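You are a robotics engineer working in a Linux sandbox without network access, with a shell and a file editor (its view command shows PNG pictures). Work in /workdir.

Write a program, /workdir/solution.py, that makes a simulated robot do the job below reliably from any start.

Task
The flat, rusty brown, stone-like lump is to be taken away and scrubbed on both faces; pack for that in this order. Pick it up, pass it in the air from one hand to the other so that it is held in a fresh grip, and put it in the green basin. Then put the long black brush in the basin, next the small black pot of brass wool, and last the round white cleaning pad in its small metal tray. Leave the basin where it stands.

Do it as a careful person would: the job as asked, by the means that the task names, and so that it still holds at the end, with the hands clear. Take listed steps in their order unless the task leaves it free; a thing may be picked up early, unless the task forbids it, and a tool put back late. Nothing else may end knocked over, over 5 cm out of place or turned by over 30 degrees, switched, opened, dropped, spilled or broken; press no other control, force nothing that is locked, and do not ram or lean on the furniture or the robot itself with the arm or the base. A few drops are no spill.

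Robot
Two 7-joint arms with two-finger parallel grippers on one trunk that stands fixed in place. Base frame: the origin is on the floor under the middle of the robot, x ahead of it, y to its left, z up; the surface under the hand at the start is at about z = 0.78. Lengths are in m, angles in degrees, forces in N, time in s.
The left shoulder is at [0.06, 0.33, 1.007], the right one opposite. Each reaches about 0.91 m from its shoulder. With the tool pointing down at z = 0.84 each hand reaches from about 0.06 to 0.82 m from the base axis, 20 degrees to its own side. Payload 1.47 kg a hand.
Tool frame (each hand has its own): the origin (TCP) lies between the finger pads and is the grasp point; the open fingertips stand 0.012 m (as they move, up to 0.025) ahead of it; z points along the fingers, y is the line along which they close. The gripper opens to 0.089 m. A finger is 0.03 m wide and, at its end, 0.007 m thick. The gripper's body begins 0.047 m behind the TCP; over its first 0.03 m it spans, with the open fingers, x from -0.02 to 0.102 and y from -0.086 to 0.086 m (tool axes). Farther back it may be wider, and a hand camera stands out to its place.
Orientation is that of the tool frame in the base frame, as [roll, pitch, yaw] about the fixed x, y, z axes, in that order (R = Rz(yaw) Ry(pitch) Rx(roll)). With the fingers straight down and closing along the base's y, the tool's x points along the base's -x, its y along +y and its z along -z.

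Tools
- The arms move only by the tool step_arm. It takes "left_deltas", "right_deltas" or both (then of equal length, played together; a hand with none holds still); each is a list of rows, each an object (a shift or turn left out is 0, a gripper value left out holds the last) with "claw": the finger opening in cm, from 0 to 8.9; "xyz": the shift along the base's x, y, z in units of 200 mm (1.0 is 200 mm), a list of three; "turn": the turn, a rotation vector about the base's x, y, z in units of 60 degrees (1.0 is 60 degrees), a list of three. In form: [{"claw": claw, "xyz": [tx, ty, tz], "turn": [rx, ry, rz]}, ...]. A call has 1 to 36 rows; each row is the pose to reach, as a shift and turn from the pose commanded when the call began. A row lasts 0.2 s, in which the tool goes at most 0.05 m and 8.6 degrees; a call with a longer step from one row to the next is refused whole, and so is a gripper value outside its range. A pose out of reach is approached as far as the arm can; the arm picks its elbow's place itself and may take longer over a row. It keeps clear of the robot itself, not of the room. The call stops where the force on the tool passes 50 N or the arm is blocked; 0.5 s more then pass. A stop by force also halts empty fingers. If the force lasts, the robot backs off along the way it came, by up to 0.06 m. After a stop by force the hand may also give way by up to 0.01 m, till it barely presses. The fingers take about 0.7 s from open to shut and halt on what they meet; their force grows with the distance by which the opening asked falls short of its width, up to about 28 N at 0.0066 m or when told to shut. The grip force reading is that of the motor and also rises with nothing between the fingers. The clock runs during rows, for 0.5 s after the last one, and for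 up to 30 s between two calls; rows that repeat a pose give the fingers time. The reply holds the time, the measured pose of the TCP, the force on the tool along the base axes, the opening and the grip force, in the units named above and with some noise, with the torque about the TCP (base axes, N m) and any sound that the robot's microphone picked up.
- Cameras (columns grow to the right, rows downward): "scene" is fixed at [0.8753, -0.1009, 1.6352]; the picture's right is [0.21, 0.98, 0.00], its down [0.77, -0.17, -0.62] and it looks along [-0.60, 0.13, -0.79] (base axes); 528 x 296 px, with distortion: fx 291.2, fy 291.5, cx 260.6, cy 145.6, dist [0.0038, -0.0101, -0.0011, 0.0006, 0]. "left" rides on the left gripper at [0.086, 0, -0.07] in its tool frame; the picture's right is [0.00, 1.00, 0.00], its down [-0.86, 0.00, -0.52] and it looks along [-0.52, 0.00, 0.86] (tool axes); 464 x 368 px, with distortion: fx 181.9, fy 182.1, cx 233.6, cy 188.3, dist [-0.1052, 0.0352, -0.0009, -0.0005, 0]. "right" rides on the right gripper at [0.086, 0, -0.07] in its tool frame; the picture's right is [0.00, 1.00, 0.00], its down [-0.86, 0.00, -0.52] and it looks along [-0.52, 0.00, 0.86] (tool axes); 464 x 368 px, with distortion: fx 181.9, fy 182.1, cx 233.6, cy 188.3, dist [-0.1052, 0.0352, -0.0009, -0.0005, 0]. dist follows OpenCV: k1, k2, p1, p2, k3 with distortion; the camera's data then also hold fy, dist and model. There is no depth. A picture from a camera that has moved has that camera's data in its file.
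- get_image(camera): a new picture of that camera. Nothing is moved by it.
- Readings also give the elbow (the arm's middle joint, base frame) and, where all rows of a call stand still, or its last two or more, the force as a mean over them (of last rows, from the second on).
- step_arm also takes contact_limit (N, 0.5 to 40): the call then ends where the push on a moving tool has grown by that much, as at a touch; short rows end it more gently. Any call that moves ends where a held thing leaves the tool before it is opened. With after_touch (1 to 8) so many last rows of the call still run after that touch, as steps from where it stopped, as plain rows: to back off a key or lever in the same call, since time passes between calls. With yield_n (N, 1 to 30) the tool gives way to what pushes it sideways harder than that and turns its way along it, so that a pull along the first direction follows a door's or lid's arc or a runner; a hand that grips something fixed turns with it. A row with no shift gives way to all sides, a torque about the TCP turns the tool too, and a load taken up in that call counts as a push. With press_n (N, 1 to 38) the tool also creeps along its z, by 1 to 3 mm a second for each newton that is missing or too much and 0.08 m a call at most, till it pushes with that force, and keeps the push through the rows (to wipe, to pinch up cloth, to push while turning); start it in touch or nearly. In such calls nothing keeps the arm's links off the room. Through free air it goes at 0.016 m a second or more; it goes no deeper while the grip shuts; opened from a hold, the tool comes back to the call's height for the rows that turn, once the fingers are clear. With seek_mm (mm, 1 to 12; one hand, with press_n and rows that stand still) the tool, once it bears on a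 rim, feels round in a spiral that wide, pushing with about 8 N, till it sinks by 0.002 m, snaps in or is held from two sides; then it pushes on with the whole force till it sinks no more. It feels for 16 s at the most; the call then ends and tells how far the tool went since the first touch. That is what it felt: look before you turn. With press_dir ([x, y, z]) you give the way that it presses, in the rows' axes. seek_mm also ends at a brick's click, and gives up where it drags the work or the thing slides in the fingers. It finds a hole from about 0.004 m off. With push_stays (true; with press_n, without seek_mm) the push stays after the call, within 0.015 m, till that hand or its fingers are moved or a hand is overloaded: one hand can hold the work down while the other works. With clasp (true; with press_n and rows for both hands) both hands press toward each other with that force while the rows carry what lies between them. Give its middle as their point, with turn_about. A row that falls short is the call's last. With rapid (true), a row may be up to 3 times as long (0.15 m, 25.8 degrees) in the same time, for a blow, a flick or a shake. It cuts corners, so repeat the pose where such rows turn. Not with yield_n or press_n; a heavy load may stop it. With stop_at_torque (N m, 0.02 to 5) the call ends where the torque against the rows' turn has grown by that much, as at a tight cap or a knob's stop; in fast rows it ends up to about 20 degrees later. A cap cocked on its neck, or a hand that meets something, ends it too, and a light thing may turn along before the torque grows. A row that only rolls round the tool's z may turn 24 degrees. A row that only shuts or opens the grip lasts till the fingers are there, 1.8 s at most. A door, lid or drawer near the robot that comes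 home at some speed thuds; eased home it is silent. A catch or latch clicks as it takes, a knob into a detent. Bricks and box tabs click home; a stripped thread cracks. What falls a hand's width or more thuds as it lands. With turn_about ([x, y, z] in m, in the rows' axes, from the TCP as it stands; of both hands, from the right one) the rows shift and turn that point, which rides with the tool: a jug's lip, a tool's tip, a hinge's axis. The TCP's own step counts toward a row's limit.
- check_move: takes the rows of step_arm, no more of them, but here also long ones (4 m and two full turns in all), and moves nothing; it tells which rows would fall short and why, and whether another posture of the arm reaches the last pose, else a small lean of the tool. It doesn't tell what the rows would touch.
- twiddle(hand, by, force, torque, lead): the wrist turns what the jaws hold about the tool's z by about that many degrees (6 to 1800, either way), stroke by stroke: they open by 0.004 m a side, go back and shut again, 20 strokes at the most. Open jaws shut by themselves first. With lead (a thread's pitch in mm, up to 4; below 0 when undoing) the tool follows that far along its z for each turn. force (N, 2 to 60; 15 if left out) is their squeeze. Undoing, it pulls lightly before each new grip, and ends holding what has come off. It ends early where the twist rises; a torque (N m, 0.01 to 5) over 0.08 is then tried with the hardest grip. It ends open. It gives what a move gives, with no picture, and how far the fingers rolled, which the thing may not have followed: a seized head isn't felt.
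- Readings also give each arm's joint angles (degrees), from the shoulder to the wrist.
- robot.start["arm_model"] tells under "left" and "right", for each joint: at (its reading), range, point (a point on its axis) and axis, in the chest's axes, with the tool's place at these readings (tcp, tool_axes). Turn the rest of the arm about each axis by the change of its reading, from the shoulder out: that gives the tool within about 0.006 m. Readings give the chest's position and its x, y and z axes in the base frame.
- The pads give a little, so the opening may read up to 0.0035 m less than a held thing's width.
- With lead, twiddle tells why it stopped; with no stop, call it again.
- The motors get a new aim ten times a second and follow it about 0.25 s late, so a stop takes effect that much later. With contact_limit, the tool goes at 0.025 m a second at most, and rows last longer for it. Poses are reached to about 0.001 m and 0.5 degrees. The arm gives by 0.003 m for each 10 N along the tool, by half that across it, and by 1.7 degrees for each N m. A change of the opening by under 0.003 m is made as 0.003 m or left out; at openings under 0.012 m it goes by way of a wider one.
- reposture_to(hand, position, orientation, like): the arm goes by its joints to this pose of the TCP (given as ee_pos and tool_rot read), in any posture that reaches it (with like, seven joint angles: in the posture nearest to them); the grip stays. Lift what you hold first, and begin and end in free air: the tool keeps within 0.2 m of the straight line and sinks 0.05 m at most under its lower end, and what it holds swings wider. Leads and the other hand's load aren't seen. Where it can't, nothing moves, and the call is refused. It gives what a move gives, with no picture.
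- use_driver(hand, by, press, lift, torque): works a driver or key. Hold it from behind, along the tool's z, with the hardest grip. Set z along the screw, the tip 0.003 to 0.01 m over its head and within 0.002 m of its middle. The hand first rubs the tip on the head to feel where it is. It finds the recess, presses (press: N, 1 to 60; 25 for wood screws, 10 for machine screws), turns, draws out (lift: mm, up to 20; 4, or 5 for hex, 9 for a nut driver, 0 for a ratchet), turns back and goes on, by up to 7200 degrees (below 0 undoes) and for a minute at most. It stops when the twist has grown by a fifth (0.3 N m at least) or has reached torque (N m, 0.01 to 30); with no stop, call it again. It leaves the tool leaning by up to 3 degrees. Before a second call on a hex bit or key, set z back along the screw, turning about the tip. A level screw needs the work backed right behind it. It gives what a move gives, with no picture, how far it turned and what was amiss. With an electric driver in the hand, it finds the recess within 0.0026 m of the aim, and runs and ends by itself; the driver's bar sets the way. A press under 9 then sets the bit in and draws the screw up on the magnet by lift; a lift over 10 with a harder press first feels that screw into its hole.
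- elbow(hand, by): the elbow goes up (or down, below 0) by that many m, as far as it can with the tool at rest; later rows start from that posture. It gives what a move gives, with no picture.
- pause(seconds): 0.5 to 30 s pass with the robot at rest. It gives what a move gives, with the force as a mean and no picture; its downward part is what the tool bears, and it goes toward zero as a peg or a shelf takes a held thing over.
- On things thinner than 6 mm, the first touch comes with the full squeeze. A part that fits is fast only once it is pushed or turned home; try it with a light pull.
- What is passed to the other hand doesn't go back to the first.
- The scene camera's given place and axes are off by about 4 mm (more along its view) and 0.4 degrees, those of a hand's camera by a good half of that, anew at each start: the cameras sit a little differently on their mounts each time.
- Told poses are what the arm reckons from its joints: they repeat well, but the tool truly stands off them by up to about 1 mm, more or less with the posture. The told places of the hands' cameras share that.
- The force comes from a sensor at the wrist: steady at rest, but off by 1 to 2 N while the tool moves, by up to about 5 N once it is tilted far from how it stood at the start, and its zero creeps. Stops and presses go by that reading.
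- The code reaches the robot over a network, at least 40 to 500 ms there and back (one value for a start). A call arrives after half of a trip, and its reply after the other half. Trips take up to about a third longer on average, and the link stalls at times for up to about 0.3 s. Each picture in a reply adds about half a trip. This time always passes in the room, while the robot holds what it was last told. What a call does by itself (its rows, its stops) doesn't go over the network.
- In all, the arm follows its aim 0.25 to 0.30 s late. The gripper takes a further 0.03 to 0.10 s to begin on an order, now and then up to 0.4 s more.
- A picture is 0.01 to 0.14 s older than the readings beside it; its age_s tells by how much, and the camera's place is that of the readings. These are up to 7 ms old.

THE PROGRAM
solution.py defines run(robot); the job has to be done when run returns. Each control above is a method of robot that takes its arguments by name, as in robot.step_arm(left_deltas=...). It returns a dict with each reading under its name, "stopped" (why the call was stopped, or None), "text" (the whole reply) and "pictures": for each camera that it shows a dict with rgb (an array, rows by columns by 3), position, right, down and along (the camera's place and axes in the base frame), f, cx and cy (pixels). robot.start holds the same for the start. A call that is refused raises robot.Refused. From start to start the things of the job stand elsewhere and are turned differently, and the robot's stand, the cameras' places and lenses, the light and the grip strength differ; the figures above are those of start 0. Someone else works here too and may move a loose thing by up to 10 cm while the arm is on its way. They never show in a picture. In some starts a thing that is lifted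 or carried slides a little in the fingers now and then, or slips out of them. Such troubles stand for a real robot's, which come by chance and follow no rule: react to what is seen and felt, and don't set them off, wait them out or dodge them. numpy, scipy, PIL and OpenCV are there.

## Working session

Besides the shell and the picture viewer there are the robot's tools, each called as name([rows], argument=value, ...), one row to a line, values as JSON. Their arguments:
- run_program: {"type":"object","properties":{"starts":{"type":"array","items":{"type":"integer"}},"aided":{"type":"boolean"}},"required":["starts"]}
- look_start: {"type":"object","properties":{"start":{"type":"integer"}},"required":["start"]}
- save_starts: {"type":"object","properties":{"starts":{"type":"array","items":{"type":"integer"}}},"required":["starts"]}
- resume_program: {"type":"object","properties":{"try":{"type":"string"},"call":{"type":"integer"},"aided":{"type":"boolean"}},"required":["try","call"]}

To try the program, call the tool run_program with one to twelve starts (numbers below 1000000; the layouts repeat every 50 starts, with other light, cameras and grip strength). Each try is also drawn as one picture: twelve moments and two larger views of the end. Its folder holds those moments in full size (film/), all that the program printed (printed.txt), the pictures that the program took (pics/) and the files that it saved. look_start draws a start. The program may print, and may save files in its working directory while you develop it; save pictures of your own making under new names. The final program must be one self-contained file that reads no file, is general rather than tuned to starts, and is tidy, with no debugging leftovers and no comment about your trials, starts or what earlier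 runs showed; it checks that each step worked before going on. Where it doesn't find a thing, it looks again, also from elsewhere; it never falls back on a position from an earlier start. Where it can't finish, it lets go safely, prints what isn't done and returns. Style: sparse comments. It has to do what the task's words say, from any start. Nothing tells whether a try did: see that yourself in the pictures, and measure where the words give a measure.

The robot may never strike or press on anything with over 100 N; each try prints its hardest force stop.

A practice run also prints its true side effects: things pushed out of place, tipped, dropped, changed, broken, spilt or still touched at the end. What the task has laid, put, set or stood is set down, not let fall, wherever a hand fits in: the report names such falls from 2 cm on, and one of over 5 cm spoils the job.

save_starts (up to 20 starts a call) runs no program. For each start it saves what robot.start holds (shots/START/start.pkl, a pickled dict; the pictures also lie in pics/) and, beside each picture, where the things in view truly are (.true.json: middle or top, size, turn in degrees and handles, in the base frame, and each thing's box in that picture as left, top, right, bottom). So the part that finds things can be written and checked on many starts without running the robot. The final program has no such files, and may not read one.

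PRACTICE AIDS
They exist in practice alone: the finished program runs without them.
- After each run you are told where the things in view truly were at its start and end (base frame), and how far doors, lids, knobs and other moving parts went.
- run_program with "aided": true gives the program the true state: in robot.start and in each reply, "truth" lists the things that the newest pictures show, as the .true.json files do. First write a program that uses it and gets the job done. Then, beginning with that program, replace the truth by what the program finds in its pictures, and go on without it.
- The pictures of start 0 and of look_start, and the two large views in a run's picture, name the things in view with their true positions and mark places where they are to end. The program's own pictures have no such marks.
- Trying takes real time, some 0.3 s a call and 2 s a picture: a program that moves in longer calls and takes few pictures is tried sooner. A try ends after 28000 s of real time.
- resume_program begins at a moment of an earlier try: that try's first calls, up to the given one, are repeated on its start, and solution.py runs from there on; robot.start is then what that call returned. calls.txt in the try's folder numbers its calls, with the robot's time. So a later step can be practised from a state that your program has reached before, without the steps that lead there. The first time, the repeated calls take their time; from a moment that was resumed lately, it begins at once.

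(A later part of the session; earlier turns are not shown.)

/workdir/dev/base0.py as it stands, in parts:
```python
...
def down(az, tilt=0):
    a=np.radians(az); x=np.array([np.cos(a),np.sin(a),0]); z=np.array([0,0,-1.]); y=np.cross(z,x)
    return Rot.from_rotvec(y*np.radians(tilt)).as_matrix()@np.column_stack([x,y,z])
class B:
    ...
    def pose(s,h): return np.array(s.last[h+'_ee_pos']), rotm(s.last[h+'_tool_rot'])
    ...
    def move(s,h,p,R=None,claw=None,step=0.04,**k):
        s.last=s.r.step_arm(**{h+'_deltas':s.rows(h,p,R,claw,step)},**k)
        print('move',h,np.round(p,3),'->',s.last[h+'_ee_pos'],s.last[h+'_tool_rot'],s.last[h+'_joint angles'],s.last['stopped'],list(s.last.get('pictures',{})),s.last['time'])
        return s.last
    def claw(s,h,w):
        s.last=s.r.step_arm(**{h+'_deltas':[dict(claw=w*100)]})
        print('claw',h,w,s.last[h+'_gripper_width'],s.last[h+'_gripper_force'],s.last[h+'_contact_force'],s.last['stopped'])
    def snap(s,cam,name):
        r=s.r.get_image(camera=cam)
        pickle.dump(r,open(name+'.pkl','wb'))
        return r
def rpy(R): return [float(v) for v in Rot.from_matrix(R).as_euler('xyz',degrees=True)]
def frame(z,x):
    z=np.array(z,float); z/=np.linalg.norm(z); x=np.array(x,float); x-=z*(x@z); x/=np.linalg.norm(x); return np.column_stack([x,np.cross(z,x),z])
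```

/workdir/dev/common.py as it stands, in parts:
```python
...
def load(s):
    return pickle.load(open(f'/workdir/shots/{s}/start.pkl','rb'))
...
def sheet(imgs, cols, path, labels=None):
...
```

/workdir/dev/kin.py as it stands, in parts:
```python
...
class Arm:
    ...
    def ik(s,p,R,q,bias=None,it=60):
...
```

```bash
cd /workdir; grep -E "^F|stopped" runs/009_start0/log.txt | cut -c1-250
```

```text
move left [0.34  0.195 0.8  ] -> [0.3408, 0.1946, 0.8084] [179.8, -0.1, -89.7] [35.9, -12.6, -11.1, 160.3, -4.1, 32.3, -61.1] stopped in row 33 (left hand): the force on the tool changed by as much as was asked; the commanded pose now lies on the row
F probe 0.08 [0.3408, 0.1946, 0.8084] [-0.4, 0.1, 1.3] [0.0, -0.01, 0.0]
move left [0.34 0.21 0.8 ] -> [0.3405, 0.2096, 0.8085] [179.7, 0.2, -89.7] [34.1, -13.7, -11.8, 161.2, -5.3, 32.7, -62.5] stopped in row 33 (left hand): the force on the tool changed by as much as was asked; the commanded pose now lies on the row's l
F probe 0.095 [0.3405, 0.2096, 0.8085] [-0.3, 0.1, 1.5] [0.01, 0.0, 0.0]
move left [0.34 0.22 0.8 ] -> [0.3405, 0.2197, 0.8083] [179.9, 0.0, -89.8] [32.9, -14.7, -12.6, 162.2, -5.8, 32.5, -64.2] stopped in row 33 (left hand): the force on the tool changed by as much as was asked; the commanded pose now lies on the row's l
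F probe 0.105 [0.3405, 0.2197, 0.8083] [0.3, 0.2, 0.4] [-0.04, 0.04, 0.0]
move left [0.34 0.23 0.8 ] -> [0.3405, 0.2291, 0.8207] [-179.9, 0.0, -90.3] [31.5, -18.1, -12.9, 162.4, -7.0, 35.4, -65.5] stopped in row 30 (left hand): the force on the tool changed by as much as was asked; the commanded pose now lies on the row's 
F probe 0.115 [0.3405, 0.2291, 0.8207] [0.0, 0.2, 0.4] [-0.02, -0.01, 0.0]
move left [0.34 0.24 0.8 ] -> [0.3402, 0.2398, 0.8348] [179.9, 0.1, -90.3] [30.1, -21.6, -13.5, 162.0, -7.8, 39.4, -66.7] stopped in row 26 (left hand): the force on the tool changed by as much as was asked; the commanded pose now lies on the row's l
F probe 0.125 [0.3402, 0.2398, 0.8348] [-0.1, 0.3, 0.4] [-0.03, -0.02, 0.0]
F   r0 [([0.3101, -0.2114, 0.7993], [-0.05, 0.17, 0.16], [0.03, 0.01, -0.03], 0.0808, 28.2)]
F      [([0.31, -0.21, 0.792], -60.0, 0, [0.78, 0.804])]
F   r1 [([0.3097, -0.2108, 0.8989], [0.06, -0.13, -8.79], [0.01, -0.01, 0.0], 0.0808, 27.8)]
F      [([0.309, -0.21, 0.891], -60.0, 0, [0.879, 0.904])]
move right [ 0.42 -0.15  1.03] -> [0.364, -0.1809, 0.9629] [-136.5, -11.6, -0.4] [35.9, -42.9, -30.2, 161.9, 31.6, 42.7, -15.7] stopped in row 7 (right hand): the held thing left the tool; the commanded pose is now the measured one [] 86.3
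F   h0 [([0.429, -0.0495, 1.027], [0.5, -1.24, -1.25], [-0.18, 0.01, -0.04], 0.0888, 0.0), ([0.364, -0.1807, 0.9627], [0.04, 0.11, 0.09], [-0.03, 0.01, 0.01], 0.0, 20.0)]
F      [([0.369, -0.148, 0.792], -62.0, 0, [0.78, 0.804])]
F   h1 [([0.4281, -0.1465, 1.0265], [0.67, -1.35, -1.33], [-0.21, 0.02, -0.09], 0.0888, 0.1), ([0.364, -0.1807, 0.9627], [-0.03, 0.1, 0.08], [0.0, -0.01, 0.0], 0.0, 19.5)]
F      [([0.369, -0.148, 0.792], -62.0, 0, [0.78, 0.804])]
F   h2 [([0.4281, -0.1466, 1.0265], [0.69, -1.36, -1.33], [-0.23, 0.02, -0.09], 0.0, 20.6), ([0.364, -0.1807, 0.9627], [-0.05, 0.05, 0.05], [-0.01, 0.0, 0.01], 0.0, 19.6)]
F      [([0.369, -0.148, 0.792], -62.0, 0, [0.78, 0.804])]
F   h3 [([0.4281, -0.1466, 1.0265], [0.71, -1.35, -1.32], [-0.22, 0.02, -0.09], 0.0, 21.3), ([0.364, -0.1807, 0.9627], [-0.06, 0.07, 0.03], [0.0, -0.02, -0.01], 0.0888, 0.0)]
F      [([0.369, -0.148, 0.792], -62.0, 0, [0.78, 0.804])]
F   h4 [([0.4281, -0.1466, 1.0265], [0.65, -1.52, -1.56], [-0.25, 0.0, -0.07], 0.0, 20.9), ([0.4203, -0.2703, 1.03], [0.04, 0.5, -0.08], [0.0, 0.0, 0.03], 0.0888, 0.1)]
F      [([0.369, -0.148, 0.792], -62.0, 0, [0.78, 0.804])]
F   l5 [([0.4204, -0.0994, 1.0291], [0.2, 0.11, 0.3], [0.01, 0.01, 0.0], 0.0, 21.4)]
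F      [([0.369, -0.148, 0.792], -62.0, 0, [0.78, 0.804])]
F   l6 [([0.3396, 0.17, 1.0004], [0.09, 0.13, 0.46], [0.0, 0.0, -0.01], 0.0, 20.7)]
F      [([0.369, -0.148, 0.792], -62.0, 0, [0.78, 0.804])]
F   l7 [([0.3399, 0.1698, 0.8203], [0.21, 0.34, 0.34], [-0.04, 0.01, 0.01], 0.0, 21.0)]
F      [([0.369, -0.148, 0.792], -62.0, 0, [0.78, 0.804])]
move left [0.34 0.17 0.79] -> [0.3403, 0.1696, 0.8082] [-179.8, -0.1, 0.1] [36.5, -10.2, -7.0, 158.2, -2.7, 32.0, 31.9] stopped in row 8 (left hand): the force on the tool changed by as much as was asked; the commanded pose now lies on the row's line
F   l8 [([0.3403, 0.1696, 0.8083], [0.37, 0.04, 0.71], [0.0, 0.06, 0.01], 0.0, 21.5)]
F      [([0.369, -0.148, 0.792], -62.0, 0, [0.78, 0.804])]
F   l9 [([0.3401, 0.1699, 0.8081], [0.36, -0.17, 0.35], [0.04, 0.04, -0.01], 0.0744, 0.0)]
F      [([0.369, -0.148, 0.792], -62.0, 0, [0.78, 0.804])]
F   brush0 [([0.6202, -0.0151, 0.8468], [0.05, 0.21, 0.34], [-0.02, 0.0, 0.0], 0.0296, 0.0)]
F      [([0.62, -0.015, 0.789], 94.0, 0, [0.78, 0.798])]
F   brush1 [([0.6199, -0.0146, 0.8062], [0.24, 0.24, 0.56], [-0.01, 0.03, -0.01], 0.0296, 0.0)]
F      [([0.62, -0.015, 0.789], 94.0, 0, [0.78, 0.798])]
F   brush2 [([0.6199, -0.0146, 0.8062], [0.24, 0.24, 0.57], [-0.01, 0.03, -0.01], 0.012, 28.2)]
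F      [([0.62, -0.015, 0.789], 94.0, 0, [0.78, 0.798])]
F   brush3 [([0.6197, -0.015, 0.9552], [0.31, -0.01, 0.12], [0.01, 0.02, -0.01], 0.012, 28.3)]
F      [([0.62, -0.015, 0.938], 94.0, 0, [0.929, 0.947])]
move left [ 0.62  -0.015  0.796] -> [0.6208, -0.0158, 0.806] [-179.9, -0.1, 94.0] [36.1, 47.6, -6.6, 74.2, 5.7, 58.7, 122.7] stopped in row 14 (left hand): the force on the tool changed by as much as was asked; the commanded pose now lies on the row'
F   brush4 [([0.6195, -0.0154, 0.8061], [0.21, 0.15, 0.38], [-0.03, 0.02, 0.01], 0.012, 27.7)]
F      [([0.62, -0.016, 0.789], 94.0, 0, [0.78, 0.798])]
F   wool0 [([0.5407, 0.1303, 0.8449], [0.07, 0.06, 0.49], [0.01, -0.02, 0.0], 0.0856, 0.2)]
F      [([0.54, 0.13, 0.795], 90.0, 0, [0.78, 0.81])]
F   wool1 [([0.5398, 0.1301, 0.8051], [0.17, -0.03, 0.39], [0.02, 0.03, 0.01], 0.0856, 0.0)]
F      [([0.54, 0.13, 0.795], 90.0, 0, [0.78, 0.81])]
F   wool2 [([0.5399, 0.1302, 0.8053], [0.16, 0.09, 0.34], [-0.01, 0.03, 0.0], 0.0676, 28.3)]
F      [([0.54, 0.13, 0.795], 90.0, 0, [0.78, 0.81])]
F   wool3 [([0.5399, 0.13, 0.9548], [0.07, 0.21, -1.46], [-0.02, 0.0, 0.0], 0.0676, 28.6)]
F      [([0.54, 0.129, 0.945], 90.0, 1, [0.929, 0.96])]
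move left [0.54  0.13  0.795] -> [0.5409, 0.1301, 0.8055] [-179.9, 0.0, -0.1] [19.9, 22.4, 2.8, 116.2, -1.8, 41.4, 23.7] stopped in row 13 (left hand): the force on the tool changed by as much as was asked; the commanded pose now lies on the row's li
F   wool4 [([0.5401, 0.1302, 0.8056], [0.43, 0.17, 0.55], [-0.05, -0.02, 0.0], 0.0676, 27.0)]
F      [([0.54, 0.13, 0.795], 90.0, 0, [0.78, 0.811])]
F   pad0 [([0.6156, 0.1224, 0.8453], [0.0, 0.2, 0.13], [-0.01, -0.03, 0.0], 0.0696, 0.1)]
F      [([0.616, 0.123, 0.787], 86.0, 0, [0.78, 0.793])]
F   pad1 [([0.6157, 0.1232, 0.8038], [-0.07, -0.07, 0.38], [0.02, -0.02, -0.01], 0.0696, 0.1)]
F      [([0.616, 0.123, 0.787], 86.0, 0, [0.78, 0.793])]
F   pad2 [([0.6158, 0.1232, 0.804], [-0.09, -0.09, 0.42], [0.02, -0.02, -0.01], 0.0556, 27.9)]
F      [([0.616, 0.122, 0.787], 86.0, 0, [0.78, 0.794])]
F   pad3 [([0.6157, 0.1231, 0.9536], [-0.08, 0.04, -0.29], [0.0, -0.04, -0.02], 0.0556, 28.0)]
F      [([0.616, 0.123, 0.937], 86.0, 0, [0.93, 0.944])]
move left [0.616 0.123 0.794] -> [0.6169, 0.1228, 0.804] [-179.9, 0.0, 0.4] [18.3, 34.7, 2.5, 96.5, -2.0, 48.9, 22.1] stopped in row 13 (left hand): the force on the tool changed by as much as was asked; the commanded pose now lies on the row's line,
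F   pad4 [([0.616, 0.1231, 0.8038], [-0.05, 0.13, 0.55], [-0.02, -0.05, -0.01], 0.0556, 28.6)]
F      [([0.616, 0.122, 0.787], 86.0, 0, [0.78, 0.794])]
```

```bash
cd /workdir; cat dev/base0.py dev/kin.py > solution.py; cat >> solution.py <<'E'
import sys
def run(robot):
    out=sys.stdout; sys.stdout=open('log.txt','w')
    try: go(robot)
    finally: sys.stdout.close(); sys.stdout=out
def go(robot):
    b=B(robot); arms={h:Arm(robot.start,h) for h in ('left','right')}
    def rep(h,p,R,seed=[20,20,0,100,0,80,0]):
        q,e=arms[h].ik(np.array(p,float),R,seed,np.array(seed,float))
        b.last=robot.reposture_to(hand=h,position=[float(v) for v in p],orientation=rpy(R),like=[float(v) for v in q])
    def lump(r): return [t for t in r['truth'] if 'lump' in t['name']]
    def F(n,h,pic=False):
        if pic: b.snap(h,n)
        r=robot.pause(seconds=0.5); b.last=r; p,R=b.pose(h); t=lump(r)
        print('F',n,r['time'],r[h+'_mean force'],r[h+'_gripper_width'],r[h+'_gripper_force'],t and (np.round(R.T@(t[0]['centre']-p)*1000),t[0]['yaw'],t[0]['tilt']),'tool tilt',round(np.degrees(np.arccos(-R[2,2]))))
        return r[h+'_gripper_width']>0.02
    t=lump(robot.start)[0]; yaw=t['yaw']
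    rep('right',[0.40,-0.30,1.1],down(0))
    rep('left',[0.40,0.25,1.1],down(0))
    c=np.array(t['centre'])+[0,0,0.005]
    R=down((yaw+138.6-90+90)%180-90)
    b.move('right',c+[0,0,0.10],R); t=lump(b.snap('right','pre'))[0]; print('F moved',np.array(t['centre'])-c); yaw=t['yaw']
    c=np.array(t['centre'])+[0,0,0.005]
    R=down((yaw+138.6-90+90)%180-90)
    b.move('right',c+[0,0,0.03],R)
    b.move('right',c,R,contact_limit=5)
    b.claw('right',0); F('r0','right',1)
    b.move('right',c+[0,0,0.03],R); F('r1','right')
    b.move('right',c+[0,0,0.1],R); F('r2','right'); F('r2','right'); F('r2','right')
    H=np.array([0.36,-0.20,1.03])
    b.move('right',H,R); F('r3','right')
    R1=frame([0,1,0],[np.cos(0.5),0,np.sin(0.5)])
    w=Rot.from_matrix(R1@R.T).as_rotvec()
    for k in (1,2,3):
        b.move('right',H,Rot.from_rotvec(w*k/3).as_matrix()@R)
        if not F('t%d'%k,'right'): return
    M=R1@R.T@Rot.from_euler('z',yaw,degrees=True).as_matrix()
    A=M@[0.30,0.953,0]; off=M@(np.array([0.953,-0.30,0])*0.009+np.array([0.30,0.953,0])*0.0025)
    x=np.cross(A,[0,-1,0]); x*=np.sign(x[0])
    R2=frame([0,-1,0],x)
    b.move('left',H+off+[0,0.10,0],R2); F('h0','left',1)
    b.move('left',H+off+[0,0.03,0],R2)
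    b.move('left',H+off+[0,0.002,0],R2,contact_limit=5); F('h1','left')
    b.claw('left',0.0); F('h2','left',1); F('h2','right')
    b.claw('right',0.089); F('h3','left')
    b.move('right',H-[0,0.12,0],R1); F('h4','left')
    w=Rot.from_matrix(down(0)@R2.T).as_rotvec()
    for k in (1,2,3):
        b.move('left',H+[0,0.03*k,0],Rot.from_rotvec(w*k/3).as_matrix()@R2)
        if not F('u%d'%k,'left'): return
    b.move('left',[0.36,0.13,1.0],down(0)); F('l6','left',1)
    b.move('left',[0.36,0.13,0.82],down(0)); F('l7','left')
    b.move('left',[0.36,0.13,0.79],down(0),contact_limit=4,step=0.002); F('l8','left')
    b.claw('left',0.075); F('l9','left')
    b.move('left',[0.36,0.13,1.0],down(0))
E
```

```text
(no output)
```

run_program(starts=[0,1,2,3], aided=true)

```text
start 0: the program ran to its end; ended at 43 s after 23 calls; force stops 0; side effects: none; picture: runs/010_start0/film.png
truly, at the start (base frame, m): rusty scrap iron lump middle [0.31, -0.211, 0.792], turned -61.0 degrees; basin top [0.34, 0.13, 0.784], turned 90.0 degrees; flux brush middle [0.62, -0.015, 0.789], turned 94.0 degrees; brass wool tip cleaner middle [0.54, 0.13, 0.795], turned 90.0 degrees; alcohol pad middle [0.616, 0.123, 0.787], turned 86.0 degrees; basin middle [0.34, 0.13, 0.833], turned 90.0 degrees; soldering iron middle [0.573, 0.23, 0.825], turned -180.0 degrees; soldering station middle [0.544, 0.38, 0.83], turned 90.0 degrees; insulating tape middle [0.5, -0.165, 0.789], turned 90.0 degrees; lid middle [0.52, -0.07, 0.798], turned 90.0 degrees; soldering iron stand middle [0.58, 0.23, 0.807], turned 90.0 degrees; rosin tin middle [0.52, -0.07, 0.79], turned 90.0 degrees; soldering station switch middle [0.611, 0.344, 0.814], turned to -12.0 degrees (shut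 -12.0, open 12.0); tube neck board middle [0.535, -0.281, 0.789], turned 90.0 degrees; solder reel middle [0.566, 0.028, 0.794], turned 70.0 degrees; temperature dial middle [0.618, 0.398, 0.813], turned to 0.0 degrees (shut 0.0, open 270.0)
truly, at the end (base frame, m): rusty scrap iron lump middle [0.319, -0.243, 0.792], turned -120.0 degrees; basin top [0.34, 0.13, 0.784], turned 90.0 degrees; flux brush middle [0.62, -0.015, 0.789], turned 94.0 degrees; brass wool tip cleaner middle [0.54, 0.13, 0.795], turned 90.0 degrees; alcohol pad middle [0.616, 0.123, 0.787], turned 86.0 degrees; insulating tape middle [0.5, -0.165, 0.789], turned 90.0 degrees; tube neck board middle [0.535, -0.281, 0.789], turned 90.0 degrees; lid middle [0.52, -0.07, 0.798], turned 90.0 degrees; basin middle [0.34, 0.13, 0.833], turned 90.0 degrees; rosin tin middle [0.52, -0.07, 0.79], turned 90.0 degrees; soldering station middle [0.544, 0.38, 0.83], turned 90.0 degrees; soldering iron middle [0.573, 0.23, 0.825], turned -180.0 degrees; soldering iron stand middle [0.58, 0.23, 0.807], turned 90.0 degrees; soldering station switch middle [0.611, 0.344, 0.814], turned to -12.0 degrees (shut -12.0, open 12.0); cross screwdriver middle [0.23, -0.45, 0.795], turned 90.0 degrees; solder reel middle [0.566, 0.028, 0.794], turned 70.0 degrees
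truly, parts that move: soldering station switch turns from -12 (shut) to 12 (open) degrees: -12 at the start, -12 to -12 on the way, -12 at the end; temperature dial turns from 0 (shut) to 270 (open) degrees: 0 at the start, 0 to 0 on the way, 0 at the end

start 1: the program ran to its end; ended at 79 s after 53 calls; force stops 0; side effects: none; picture: runs/010_start1/film.png
truly, at the start (base frame, m): rusty scrap iron lump middle [0.38, -0.234, 0.792], turned -173.0 degrees; basin top [0.34, 0.13, 0.784], turned 90.0 degrees; flux brush middle [0.62, -0.015, 0.789], turned 94.0 degrees; brass wool tip cleaner middle [0.54, 0.13, 0.795], turned 90.0 degrees; alcohol pad middle [0.649, 0.125, 0.787], turned -25.0 degrees; basin middle [0.34, 0.13, 0.833], turned 90.0 degrees; insulating tape middle [0.5, -0.165, 0.789], turned 90.0 degrees; lid middle [0.52, -0.07, 0.798], turned 90.0 degrees; rosin tin middle [0.52, -0.07, 0.79], turned 90.0 degrees; tube neck board middle [0.535, -0.281, 0.789], turned 90.0 degrees
truly, at the end (base frame, m): rusty scrap iron lump middle [0.369, 0.127, 0.796], turned 164.0 degrees; basin top [0.34, 0.13, 0.784], turned 90.0 degrees; flux brush middle [0.62, -0.015, 0.789], turned 94.0 degrees; brass wool tip cleaner middle [0.54, 0.13, 0.795], turned 90.0 degrees; alcohol pad middle [0.649, 0.125, 0.787], turned -25.0 degrees; basin middle [0.34, 0.13, 0.833], turned 90.0 degrees; tube neck board middle [0.535, -0.281, 0.789], turned 90.0 degrees; cross screwdriver middle [0.23, -0.45, 0.795], turned 90.0 degrees; solder reel middle [0.566, 0.028, 0.794], turned 70.0 degrees; soldering iron middle [0.573, 0.23, 0.825], turned -180.0 degrees; insulating tape middle [0.5, -0.165, 0.789], turned 90.0 degrees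; soldering iron stand middle [0.58, 0.23, 0.807], turned 90.0 degrees; lid middle [0.52, -0.07, 0.798], turned 90.0 degrees; anode cap middle [0.545, -0.445, 0.787], turned 90.0 degrees; rosin tin middle [0.52, -0.07, 0.79], turned 90.0 degrees; soldering station middle [0.544, 0.38, 0.83], turned 90.0 degrees
truly, parts that move: soldering station switch turns from -12 (shut) to 12 (open) degrees: -12 at the start, -12 to -12 on the way, -12 at the end; temperature dial turns from 0 (shut) to 270 (open) degrees: 0 at the start, 0 to 0 on the way, 0 at the end

start 2: the program ran to its end; ended at 33 s after 19 calls; force stops 0; side effects: none; picture: runs/010_start2/film.png
truly, at the start (base frame, m): rusty scrap iron lump middle [0.29, -0.208, 0.792], turned 68.0 degrees; basin top [0.34, 0.13, 0.784], turned 90.0 degrees; flux brush middle [0.62, -0.015, 0.789], turned 94.0 degrees; brass wool tip cleaner middle [0.54, 0.13, 0.795], turned 90.0 degrees; alcohol pad middle [0.64, 0.127, 0.787], turned 41.0 degrees; insulating tape middle [0.5, -0.165, 0.789], turned 90.0 degrees; lid middle [0.52, -0.07, 0.798], turned 90.0 degrees; rosin tin middle [0.52, -0.07, 0.79], turned 90.0 degrees; basin middle [0.34, 0.13, 0.833], turned 90.0 degrees; tube neck board middle [0.535, -0.281, 0.789], turned 90.0 degrees; soldering station middle [0.544, 0.38, 0.83], turned 90.0 degrees; soldering iron middle [0.573, 0.23, 0.825], turned -180.0 degrees; solder reel middle [0.566, 0.028, 0.794], turned 70.0 degrees; soldering iron stand middle [0.58, 0.23, 0.807], turned 90.0 degrees; soldering station switch middle [0.611, 0.344, 0.814], turned to -12.0 degrees (shut -12.0, open 12.0)
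truly, at the end (base frame, m): rusty scrap iron lump middle [0.364, -0.22, 0.792], turned 69.0 degrees; basin top [0.34, 0.13, 0.784], turned 90.0 degrees; flux brush middle [0.62, -0.015, 0.789], turned 94.0 degrees; brass wool tip cleaner middle [0.54, 0.13, 0.795], turned 90.0 degrees; alcohol pad middle [0.64, 0.127, 0.787], turned 41.0 degrees; insulating tape middle [0.5, -0.165, 0.789], turned 90.0 degrees; tube neck board middle [0.535, -0.281, 0.789], turned 90.0 degrees; lid middle [0.52, -0.07, 0.798], turned 90.0 degrees; basin middle [0.34, 0.13, 0.833], turned 90.0 degrees; rosin tin middle [0.52, -0.07, 0.79], turned 90.0 degrees; soldering station middle [0.544, 0.38, 0.83], turned 90.0 degrees; soldering iron middle [0.573, 0.23, 0.825], turned -180.0 degrees; soldering iron stand middle [0.58, 0.23, 0.807], turned 90.0 degrees; soldering station switch middle [0.611, 0.344, 0.814], turned to -12.0 degrees (shut -12.0, open 12.0); cross screwdriver middle [0.23, -0.45, 0.795], turned 90.0 degrees; solder reel middle [0.566, 0.028, 0.794], turned 70.0 degrees
truly, parts that move: soldering station switch turns from -12 (shut) to 12 (open) degrees: -12 at the start, -12 to -12 on the way, -12 at the end

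start 3: the program ran to its end; ended at 71 s after 53 calls; force stops 0; side effects: none; picture: runs/010_start3/film.png
truly, at the start (base frame, m): rusty scrap iron lump middle [0.295, -0.236, 0.792], turned 25.0 degrees; basin top [0.34, 0.13, 0.784], turned 90.0 degrees; flux brush middle [0.62, -0.015, 0.789], turned 94.0 degrees; brass wool tip cleaner middle [0.54, 0.13, 0.795], turned 90.0 degrees; alcohol pad middle [0.642, 0.141, 0.787], turned -15.0 degrees; basin middle [0.34, 0.13, 0.833], turned 90.0 degrees; soldering iron middle [0.573, 0.23, 0.825], turned -180.0 degrees; insulating tape middle [0.5, -0.165, 0.789], turned 90.0 degrees; lid middle [0.52, -0.07, 0.798], turned 90.0 degrees; solder reel middle [0.566, 0.028, 0.794], turned 70.0 degrees; rosin tin middle [0.52, -0.07, 0.79], turned 90.0 degrees; soldering iron stand middle [0.58, 0.23, 0.807], turned 90.0 degrees; soldering station middle [0.544, 0.38, 0.83], turned 90.0 degrees; tube neck board middle [0.535, -0.281, 0.789], turned 90.0 degrees
truly, at the end (base frame, m): rusty scrap iron lump middle [0.353, 0.132, 0.796], turned -16.0 degrees; basin top [0.34, 0.13, 0.784], turned 90.0 degrees; flux brush middle [0.62, -0.015, 0.789], turned 94.0 degrees; brass wool tip cleaner middle [0.54, 0.13, 0.795], turned 90.0 degrees; alcohol pad middle [0.642, 0.141, 0.787], turned -15.0 degrees; basin middle [0.34, 0.13, 0.833], turned 90.0 degrees; tube neck board middle [0.535, -0.281, 0.789], turned 90.0 degrees; cross screwdriver middle [0.23, -0.45, 0.795], turned 90.0 degrees; solder reel middle [0.566, 0.028, 0.794], turned 70.0 degrees; soldering iron middle [0.573, 0.23, 0.825], turned -180.0 degrees; insulating tape middle [0.5, -0.165, 0.789], turned 90.0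 degrees; soldering iron stand middle [0.58, 0.23, 0.807], turned 90.0 degrees; lid middle [0.52, -0.07, 0.798], turned 90.0 degrees; anode cap middle [0.545, -0.445, 0.787], turned 90.0 degrees; rosin tin middle [0.52, -0.07, 0.79], turned 90.0 degrees; soldering station middle [0.544, 0.38, 0.83], turned 90.0 degrees
truly, parts that move: soldering station switch turns from -12 (shut) to 12 (open) degrees: -12 at the start, -12 to -12 on the way, -12 at the end; temperature dial turns from 0 (shut) to 270 (open) degrees: 0 at the start, 0 to 0 on the way, 0 at the end
```

```bash
cd /workdir; for d in runs/01[0-3]_*; do echo $d; grep -E "^F|stopped" $d/log.txt | sed 's/array//; s/.*stopped/stopped/' | cut -c1-110; done
```

```text
runs/010_start0
F moved [ 0.     0.    -0.005]
F r0 19.3 [-0.14, -2.99, 0.91] 0.0808 27.4 (([-0., -1.,  6.]), -60.0, 0) tool tilt 0
F r1 22.1 [0.01, 0.02, -8.84] 0.0808 27.7 (([-1., -1.,  6.]), -60.0, 0) tool tilt 0
F r2 25.2 [-0.01, -0.06, -8.86] 0.0808 27.4 (([ 0., -1.,  6.]), -60.0, 0) tool tilt 0
F r2 26.7 [-0.01, -0.07, -8.87] 0.0808 27.8 (([ 0., -1.,  6.]), -60.0, 0) tool tilt 0
F r2 28.2 [0.0, -0.04, -8.88] 0.0808 27.6 (([ 0., -1.,  6.]), -60.0, 0) tool tilt 0
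F r3 31.8 [0.01, -0.04, -8.81] 0.0808 27.6 (([-1., -1.,  6.]), -60.0, 0) tool tilt 0
F t1 35.4 [0.05, 0.07, -8.84] 0.0808 27.7 (([-0., -0.,  7.]), -46.0, 30) tool tilt 30
F t2 39.0 [0.18, 0.24, -8.93] 0.0808 27.4 (([-1., -1.,  7.]), -23.0, 61) tool tilt 61
stopped in row 5 (right hand): the held thing left the tool; the commanded pose is now the measured one [] 41.
F t3 42.7 [0.31, 0.26, -0.19] 0.0 22.2 (([-150.,  189.,  -44.]), -120.0, 0) tool tilt 90
runs/010_start1
F moved [ 0.     0.    -0.005]
F r0 17.0 [-0.03, -0.15, 0.11] 0.0808 24.2 (([1., 1., 5.]), -172.0, 0) tool tilt 0
F r1 19.2 [-0.06, -0.32, -8.97] 0.0808 24.5 (([-0.,  1.,  6.]), -172.0, 0) tool tilt 0
F r2 21.8 [0.15, -0.27, -8.85] 0.0808 24.5 (([-0.,  1.,  5.]), -173.0, 0) tool tilt 0
F r2 23.0 [0.15, -0.27, -8.88] 0.0808 24.6 (([-0.,  1.,  5.]), -173.0, 0) tool tilt 0
F r2 24.3 [0.16, -0.23, -8.89] 0.0808 24.9 (([-0.,  1.,  5.]), -173.0, 0) tool tilt 0
F r3 27.1 [0.13, -0.29, -8.93] 0.0808 24.6 (([0., 1., 5.]), -173.0, 0) tool tilt 0
F t1 30.0 [0.19, -0.32, -9.04] 0.0808 24.7 (([0., 1., 6.]), -179.0, 30) tool tilt 30
F t2 32.8 [-0.05, -0.29, -9.21] 0.0808 24.7 (([-0.,  0.,  5.]), 179.0, 60) tool tilt 60
F t3 35.8 [0.0, -0.19, -9.33] 0.0808 24.4 (([-0.,  1.,  5.]), -180.0, 90) tool tilt 90
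F h0 40.6 [-2.49, -1.23, 2.84] 0.0888 0.0 (([ 9.,  2., 95.]), -180.0, 90) tool tilt 90
F h1 44.9 [-2.54, -1.41, 2.7] 0.0888 0.1 (([10.,  2., -3.]), -180.0, 90) tool tilt 90
F h2 48.2 [-3.6, -0.59, 2.77] 0.068 25.1 (([10.,  3., -3.]), -180.0, 90) tool tilt 90
F h2 49.5 [1.24, -0.82, -8.52] 0.0808 24.7 (([-0.,  1.,  5.]), -180.0, 90) tool tilt 90
F h3 51.9 [-2.46, -1.34, -0.06] 0.068 25.0 (([11.,  3., -3.]), 179.0, 89) tool tilt 90
F h4 54.5 [-2.45, -1.24, -0.09] 0.068 25.4 (([10.,  3., -2.]), 179.0, 89) tool tilt 90
F u1 57.6 [-1.6, -0.56, -1.32] 0.068 25.0 (([10.,  4., -1.]), 177.0, 118) tool tilt 61
F u2 60.6 [-0.51, -0.11, -2.3] 0.0675 24.8 (([ 9.,  3., 12.]), 134.0, 109) tool tilt 30
F u3 63.5 [-0.13, 0.14, -3.05] 0.0675 25.0 (([ 8.,  4., 12.]), 151.0, 127) tool tilt 0
F l6 67.3 [-0.29, -0.01, -3.03] 0.0675 24.6 (([ 8.,  4., 11.]), 152.0, 127) tool tilt 0
F l7 70.5 [-0.71, -1.68, -0.3] 0.0675 24.6 (([10.,  4.,  7.]), 160.0, 148) tool tilt 0
stopped in row 11 (left hand): the force on the tool changed by as much as was asked; the commanded pose now l
F l8 74.6 [-0.97, 0.6, -0.14] 0.068 24.5 (([10.,  4.,  1.]), 163.0, 169) tool tilt 0
F l9 77.0 [-0.09, 0.03, -0.22] 0.0752 0.0 (([9., 3., 8.]), 164.0, 180) tool tilt 0
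runs/010_start2
F moved [ 0.     0.    -0.005]
stopped in row 1 (right hand): the force on the tool changed by as much as was asked; the commanded pose now l
F r0 18.4 [-0.12, -0.01, 0.17] 0.0 21.1 (([ 44., -60.,  22.]), 69.0, 0) tool tilt 0
F r1 20.9 [-0.27, -0.06, 0.01] 0.0 21.0 (([ 43., -61.,  35.]), 69.0, 0) tool tilt 0
F r2 23.7 [-0.17, -0.13, 0.07] 0.0 21.5 (([ 45., -61., 105.]), 69.0, 0) tool tilt 0
F r2 25.1 [-0.15, -0.14, 0.08] 0.0 21.3 (([ 45., -61., 105.]), 69.0, 0) tool tilt 0
F r2 26.6 [-0.17, -0.16, 0.07] 0.0 21.0 (([ 45., -61., 105.]), 69.0, 0) tool tilt 0
F r3 29.7 [-0.23, 0.0, 0.04] 0.0 20.9 (([ 20.,   5., 238.]), 69.0, 0) tool tilt 0
F t1 33.2 [-0.39, 0.14, 0.39] 0.0 20.9 (([ 27., 139., 192.]), 69.0, 0) tool tilt 33
runs/010_start3
F moved [ 0.     0.    -0.005]
F r0 15.8 [0.03, -0.02, 0.81] 0.0809 27.6 (([-0., -0.,  5.]), 25.0, 0) tool tilt 0
F r1 18.4 [-0.03, -0.09, -8.66] 0.0809 27.4 (([-1., -0.,  6.]), 26.0, 0) tool tilt 0
F r2 20.5 [0.2, 0.03, -8.73] 0.0809 27.8 (([-0., -0.,  5.]), 26.0, 0) tool tilt 0
F r2 21.6 [0.19, 0.02, -8.75] 0.0809 27.7 (([-0., -0.,  5.]), 26.0, 0) tool tilt 0
F r2 22.6 [0.21, 0.01, -8.75] 0.0809 27.6 (([-0., -0.,  5.]), 26.0, 0) tool tilt 0
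F r3 25.9 [0.15, -0.06, -8.95] 0.0809 27.2 (([-1., -1.,  6.]), 26.0, 0) tool tilt 0
F t1 28.7 [0.34, -0.15, -8.84] 0.0809 27.6 (([-0., -1.,  5.]), 14.0, 31) tool tilt 31
F t2 31.4 [0.35, 0.06, -8.68] 0.0809 27.6 (([-1., -1.,  6.]), 5.0, 60) tool tilt 60
F t3 34.2 [0.51, 0.05, -8.67] 0.0809 27.4 (([-1., -0.,  6.]), 1.0, 90) tool tilt 90
F h0 38.4 [-0.13, 0.19, 0.46] 0.0887 0.2 (([-10.,  -3.,  95.]), 1.0, 90) tool tilt 90
F h1 42.1 [-0.08, 0.26, 0.41] 0.0887 0.1 (([-10.,  -3.,  -4.]), 1.0, 90) tool tilt 90
F h2 45.0 [2.19, 1.23, 2.7] 0.0679 27.9 (([-11.,  -5.,  -3.]), 1.0, 90) tool tilt 90
F h2 46.1 [-2.13, -1.02, -11.14] 0.0809 27.9 (([-1., -1.,  6.]), 1.0, 90) tool tilt 90
F h3 48.9 [-0.24, 0.22, -2.5] 0.0679 27.9 (([-11.,  -5.,  -4.]), 0.0, 90) tool tilt 90
F h4 51.4 [-0.1, 0.1, -2.45] 0.0679 27.7 (([-11.,  -5.,  -4.]), 0.0, 90) tool tilt 90
F u1 54.2 [-0.17, 0.19, -8.62] 0.0679 27.8 (([-11.,  -5.,  -3.]), -3.0, 119) tool tilt 61
F u2 56.7 [0.0, -0.06, -8.73] 0.0679 28.1 (([-11.,  -5.,  -4.]), -9.0, 150) tool tilt 30
F u3 59.1 [0.29, -0.21, -8.86] 0.0679 27.4 (([-12.,  -4.,  -1.]), -18.0, 174) tool tilt 0
F l6 62.5 [0.14, -0.12, -9.03] 0.0679 27.4 (([-12.,  -4.,   1.]), -19.0, 162) tool tilt 0
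F l7 65.1 [0.21, -0.27, -8.94] 0.0679 27.6 (([-13.,  -5.,   3.]), -20.0, 155) tool tilt 0
stopped in row 4 (left hand): the force on the tool changed by as much as was asked; the commanded pose now li
F l8 67.7 [0.13, -0.13, -8.71] 0.0679 28.0 (([-12.,  -5.,   4.]), -21.0, 153) tool tilt 0
F l9 69.8 [0.25, -0.13, -0.07] 0.0751 0.0 (([-7., -2., 20.]), -16.0, 180) tool tilt 0
```

```bash
cd /workdir/dev; python3 -c "
from common import *
S=[load(s)['pictures'][c] for s in range(50) for c in ('left','right')]
print(set((c['f'],c['fy'],c['cx'],c['cy'],tuple(c['dist']),c['rgb'].shape) for c in S))
print(set(load(s)['pictures']['scene']['rgb'].shape for s in range(50)))
A=np.array([c['rgb'] for c in S]).astype('f4')
m=np.median(A,0).astype('u1')
def z(im): return cv2.resize(im[190:350,70:400],None,fx=2.4,fy=2.4,interpolation=cv2.INTER_CUBIC)
sheet([z(m),z(S[3]['rgb']),z(S[21]['rgb']),z(S[40]['rgb'])],2,'../view/a.png')
"
```

```text
{(181.9, 182.1, 233.6, 188.3, (np.float64(-0.1052), np.float64(0.0352), np.float64(-0.0009), np.float64(-0.0005), np.float64(0.0)), (368, 464, 3))}
{(296, 528, 3)}
```

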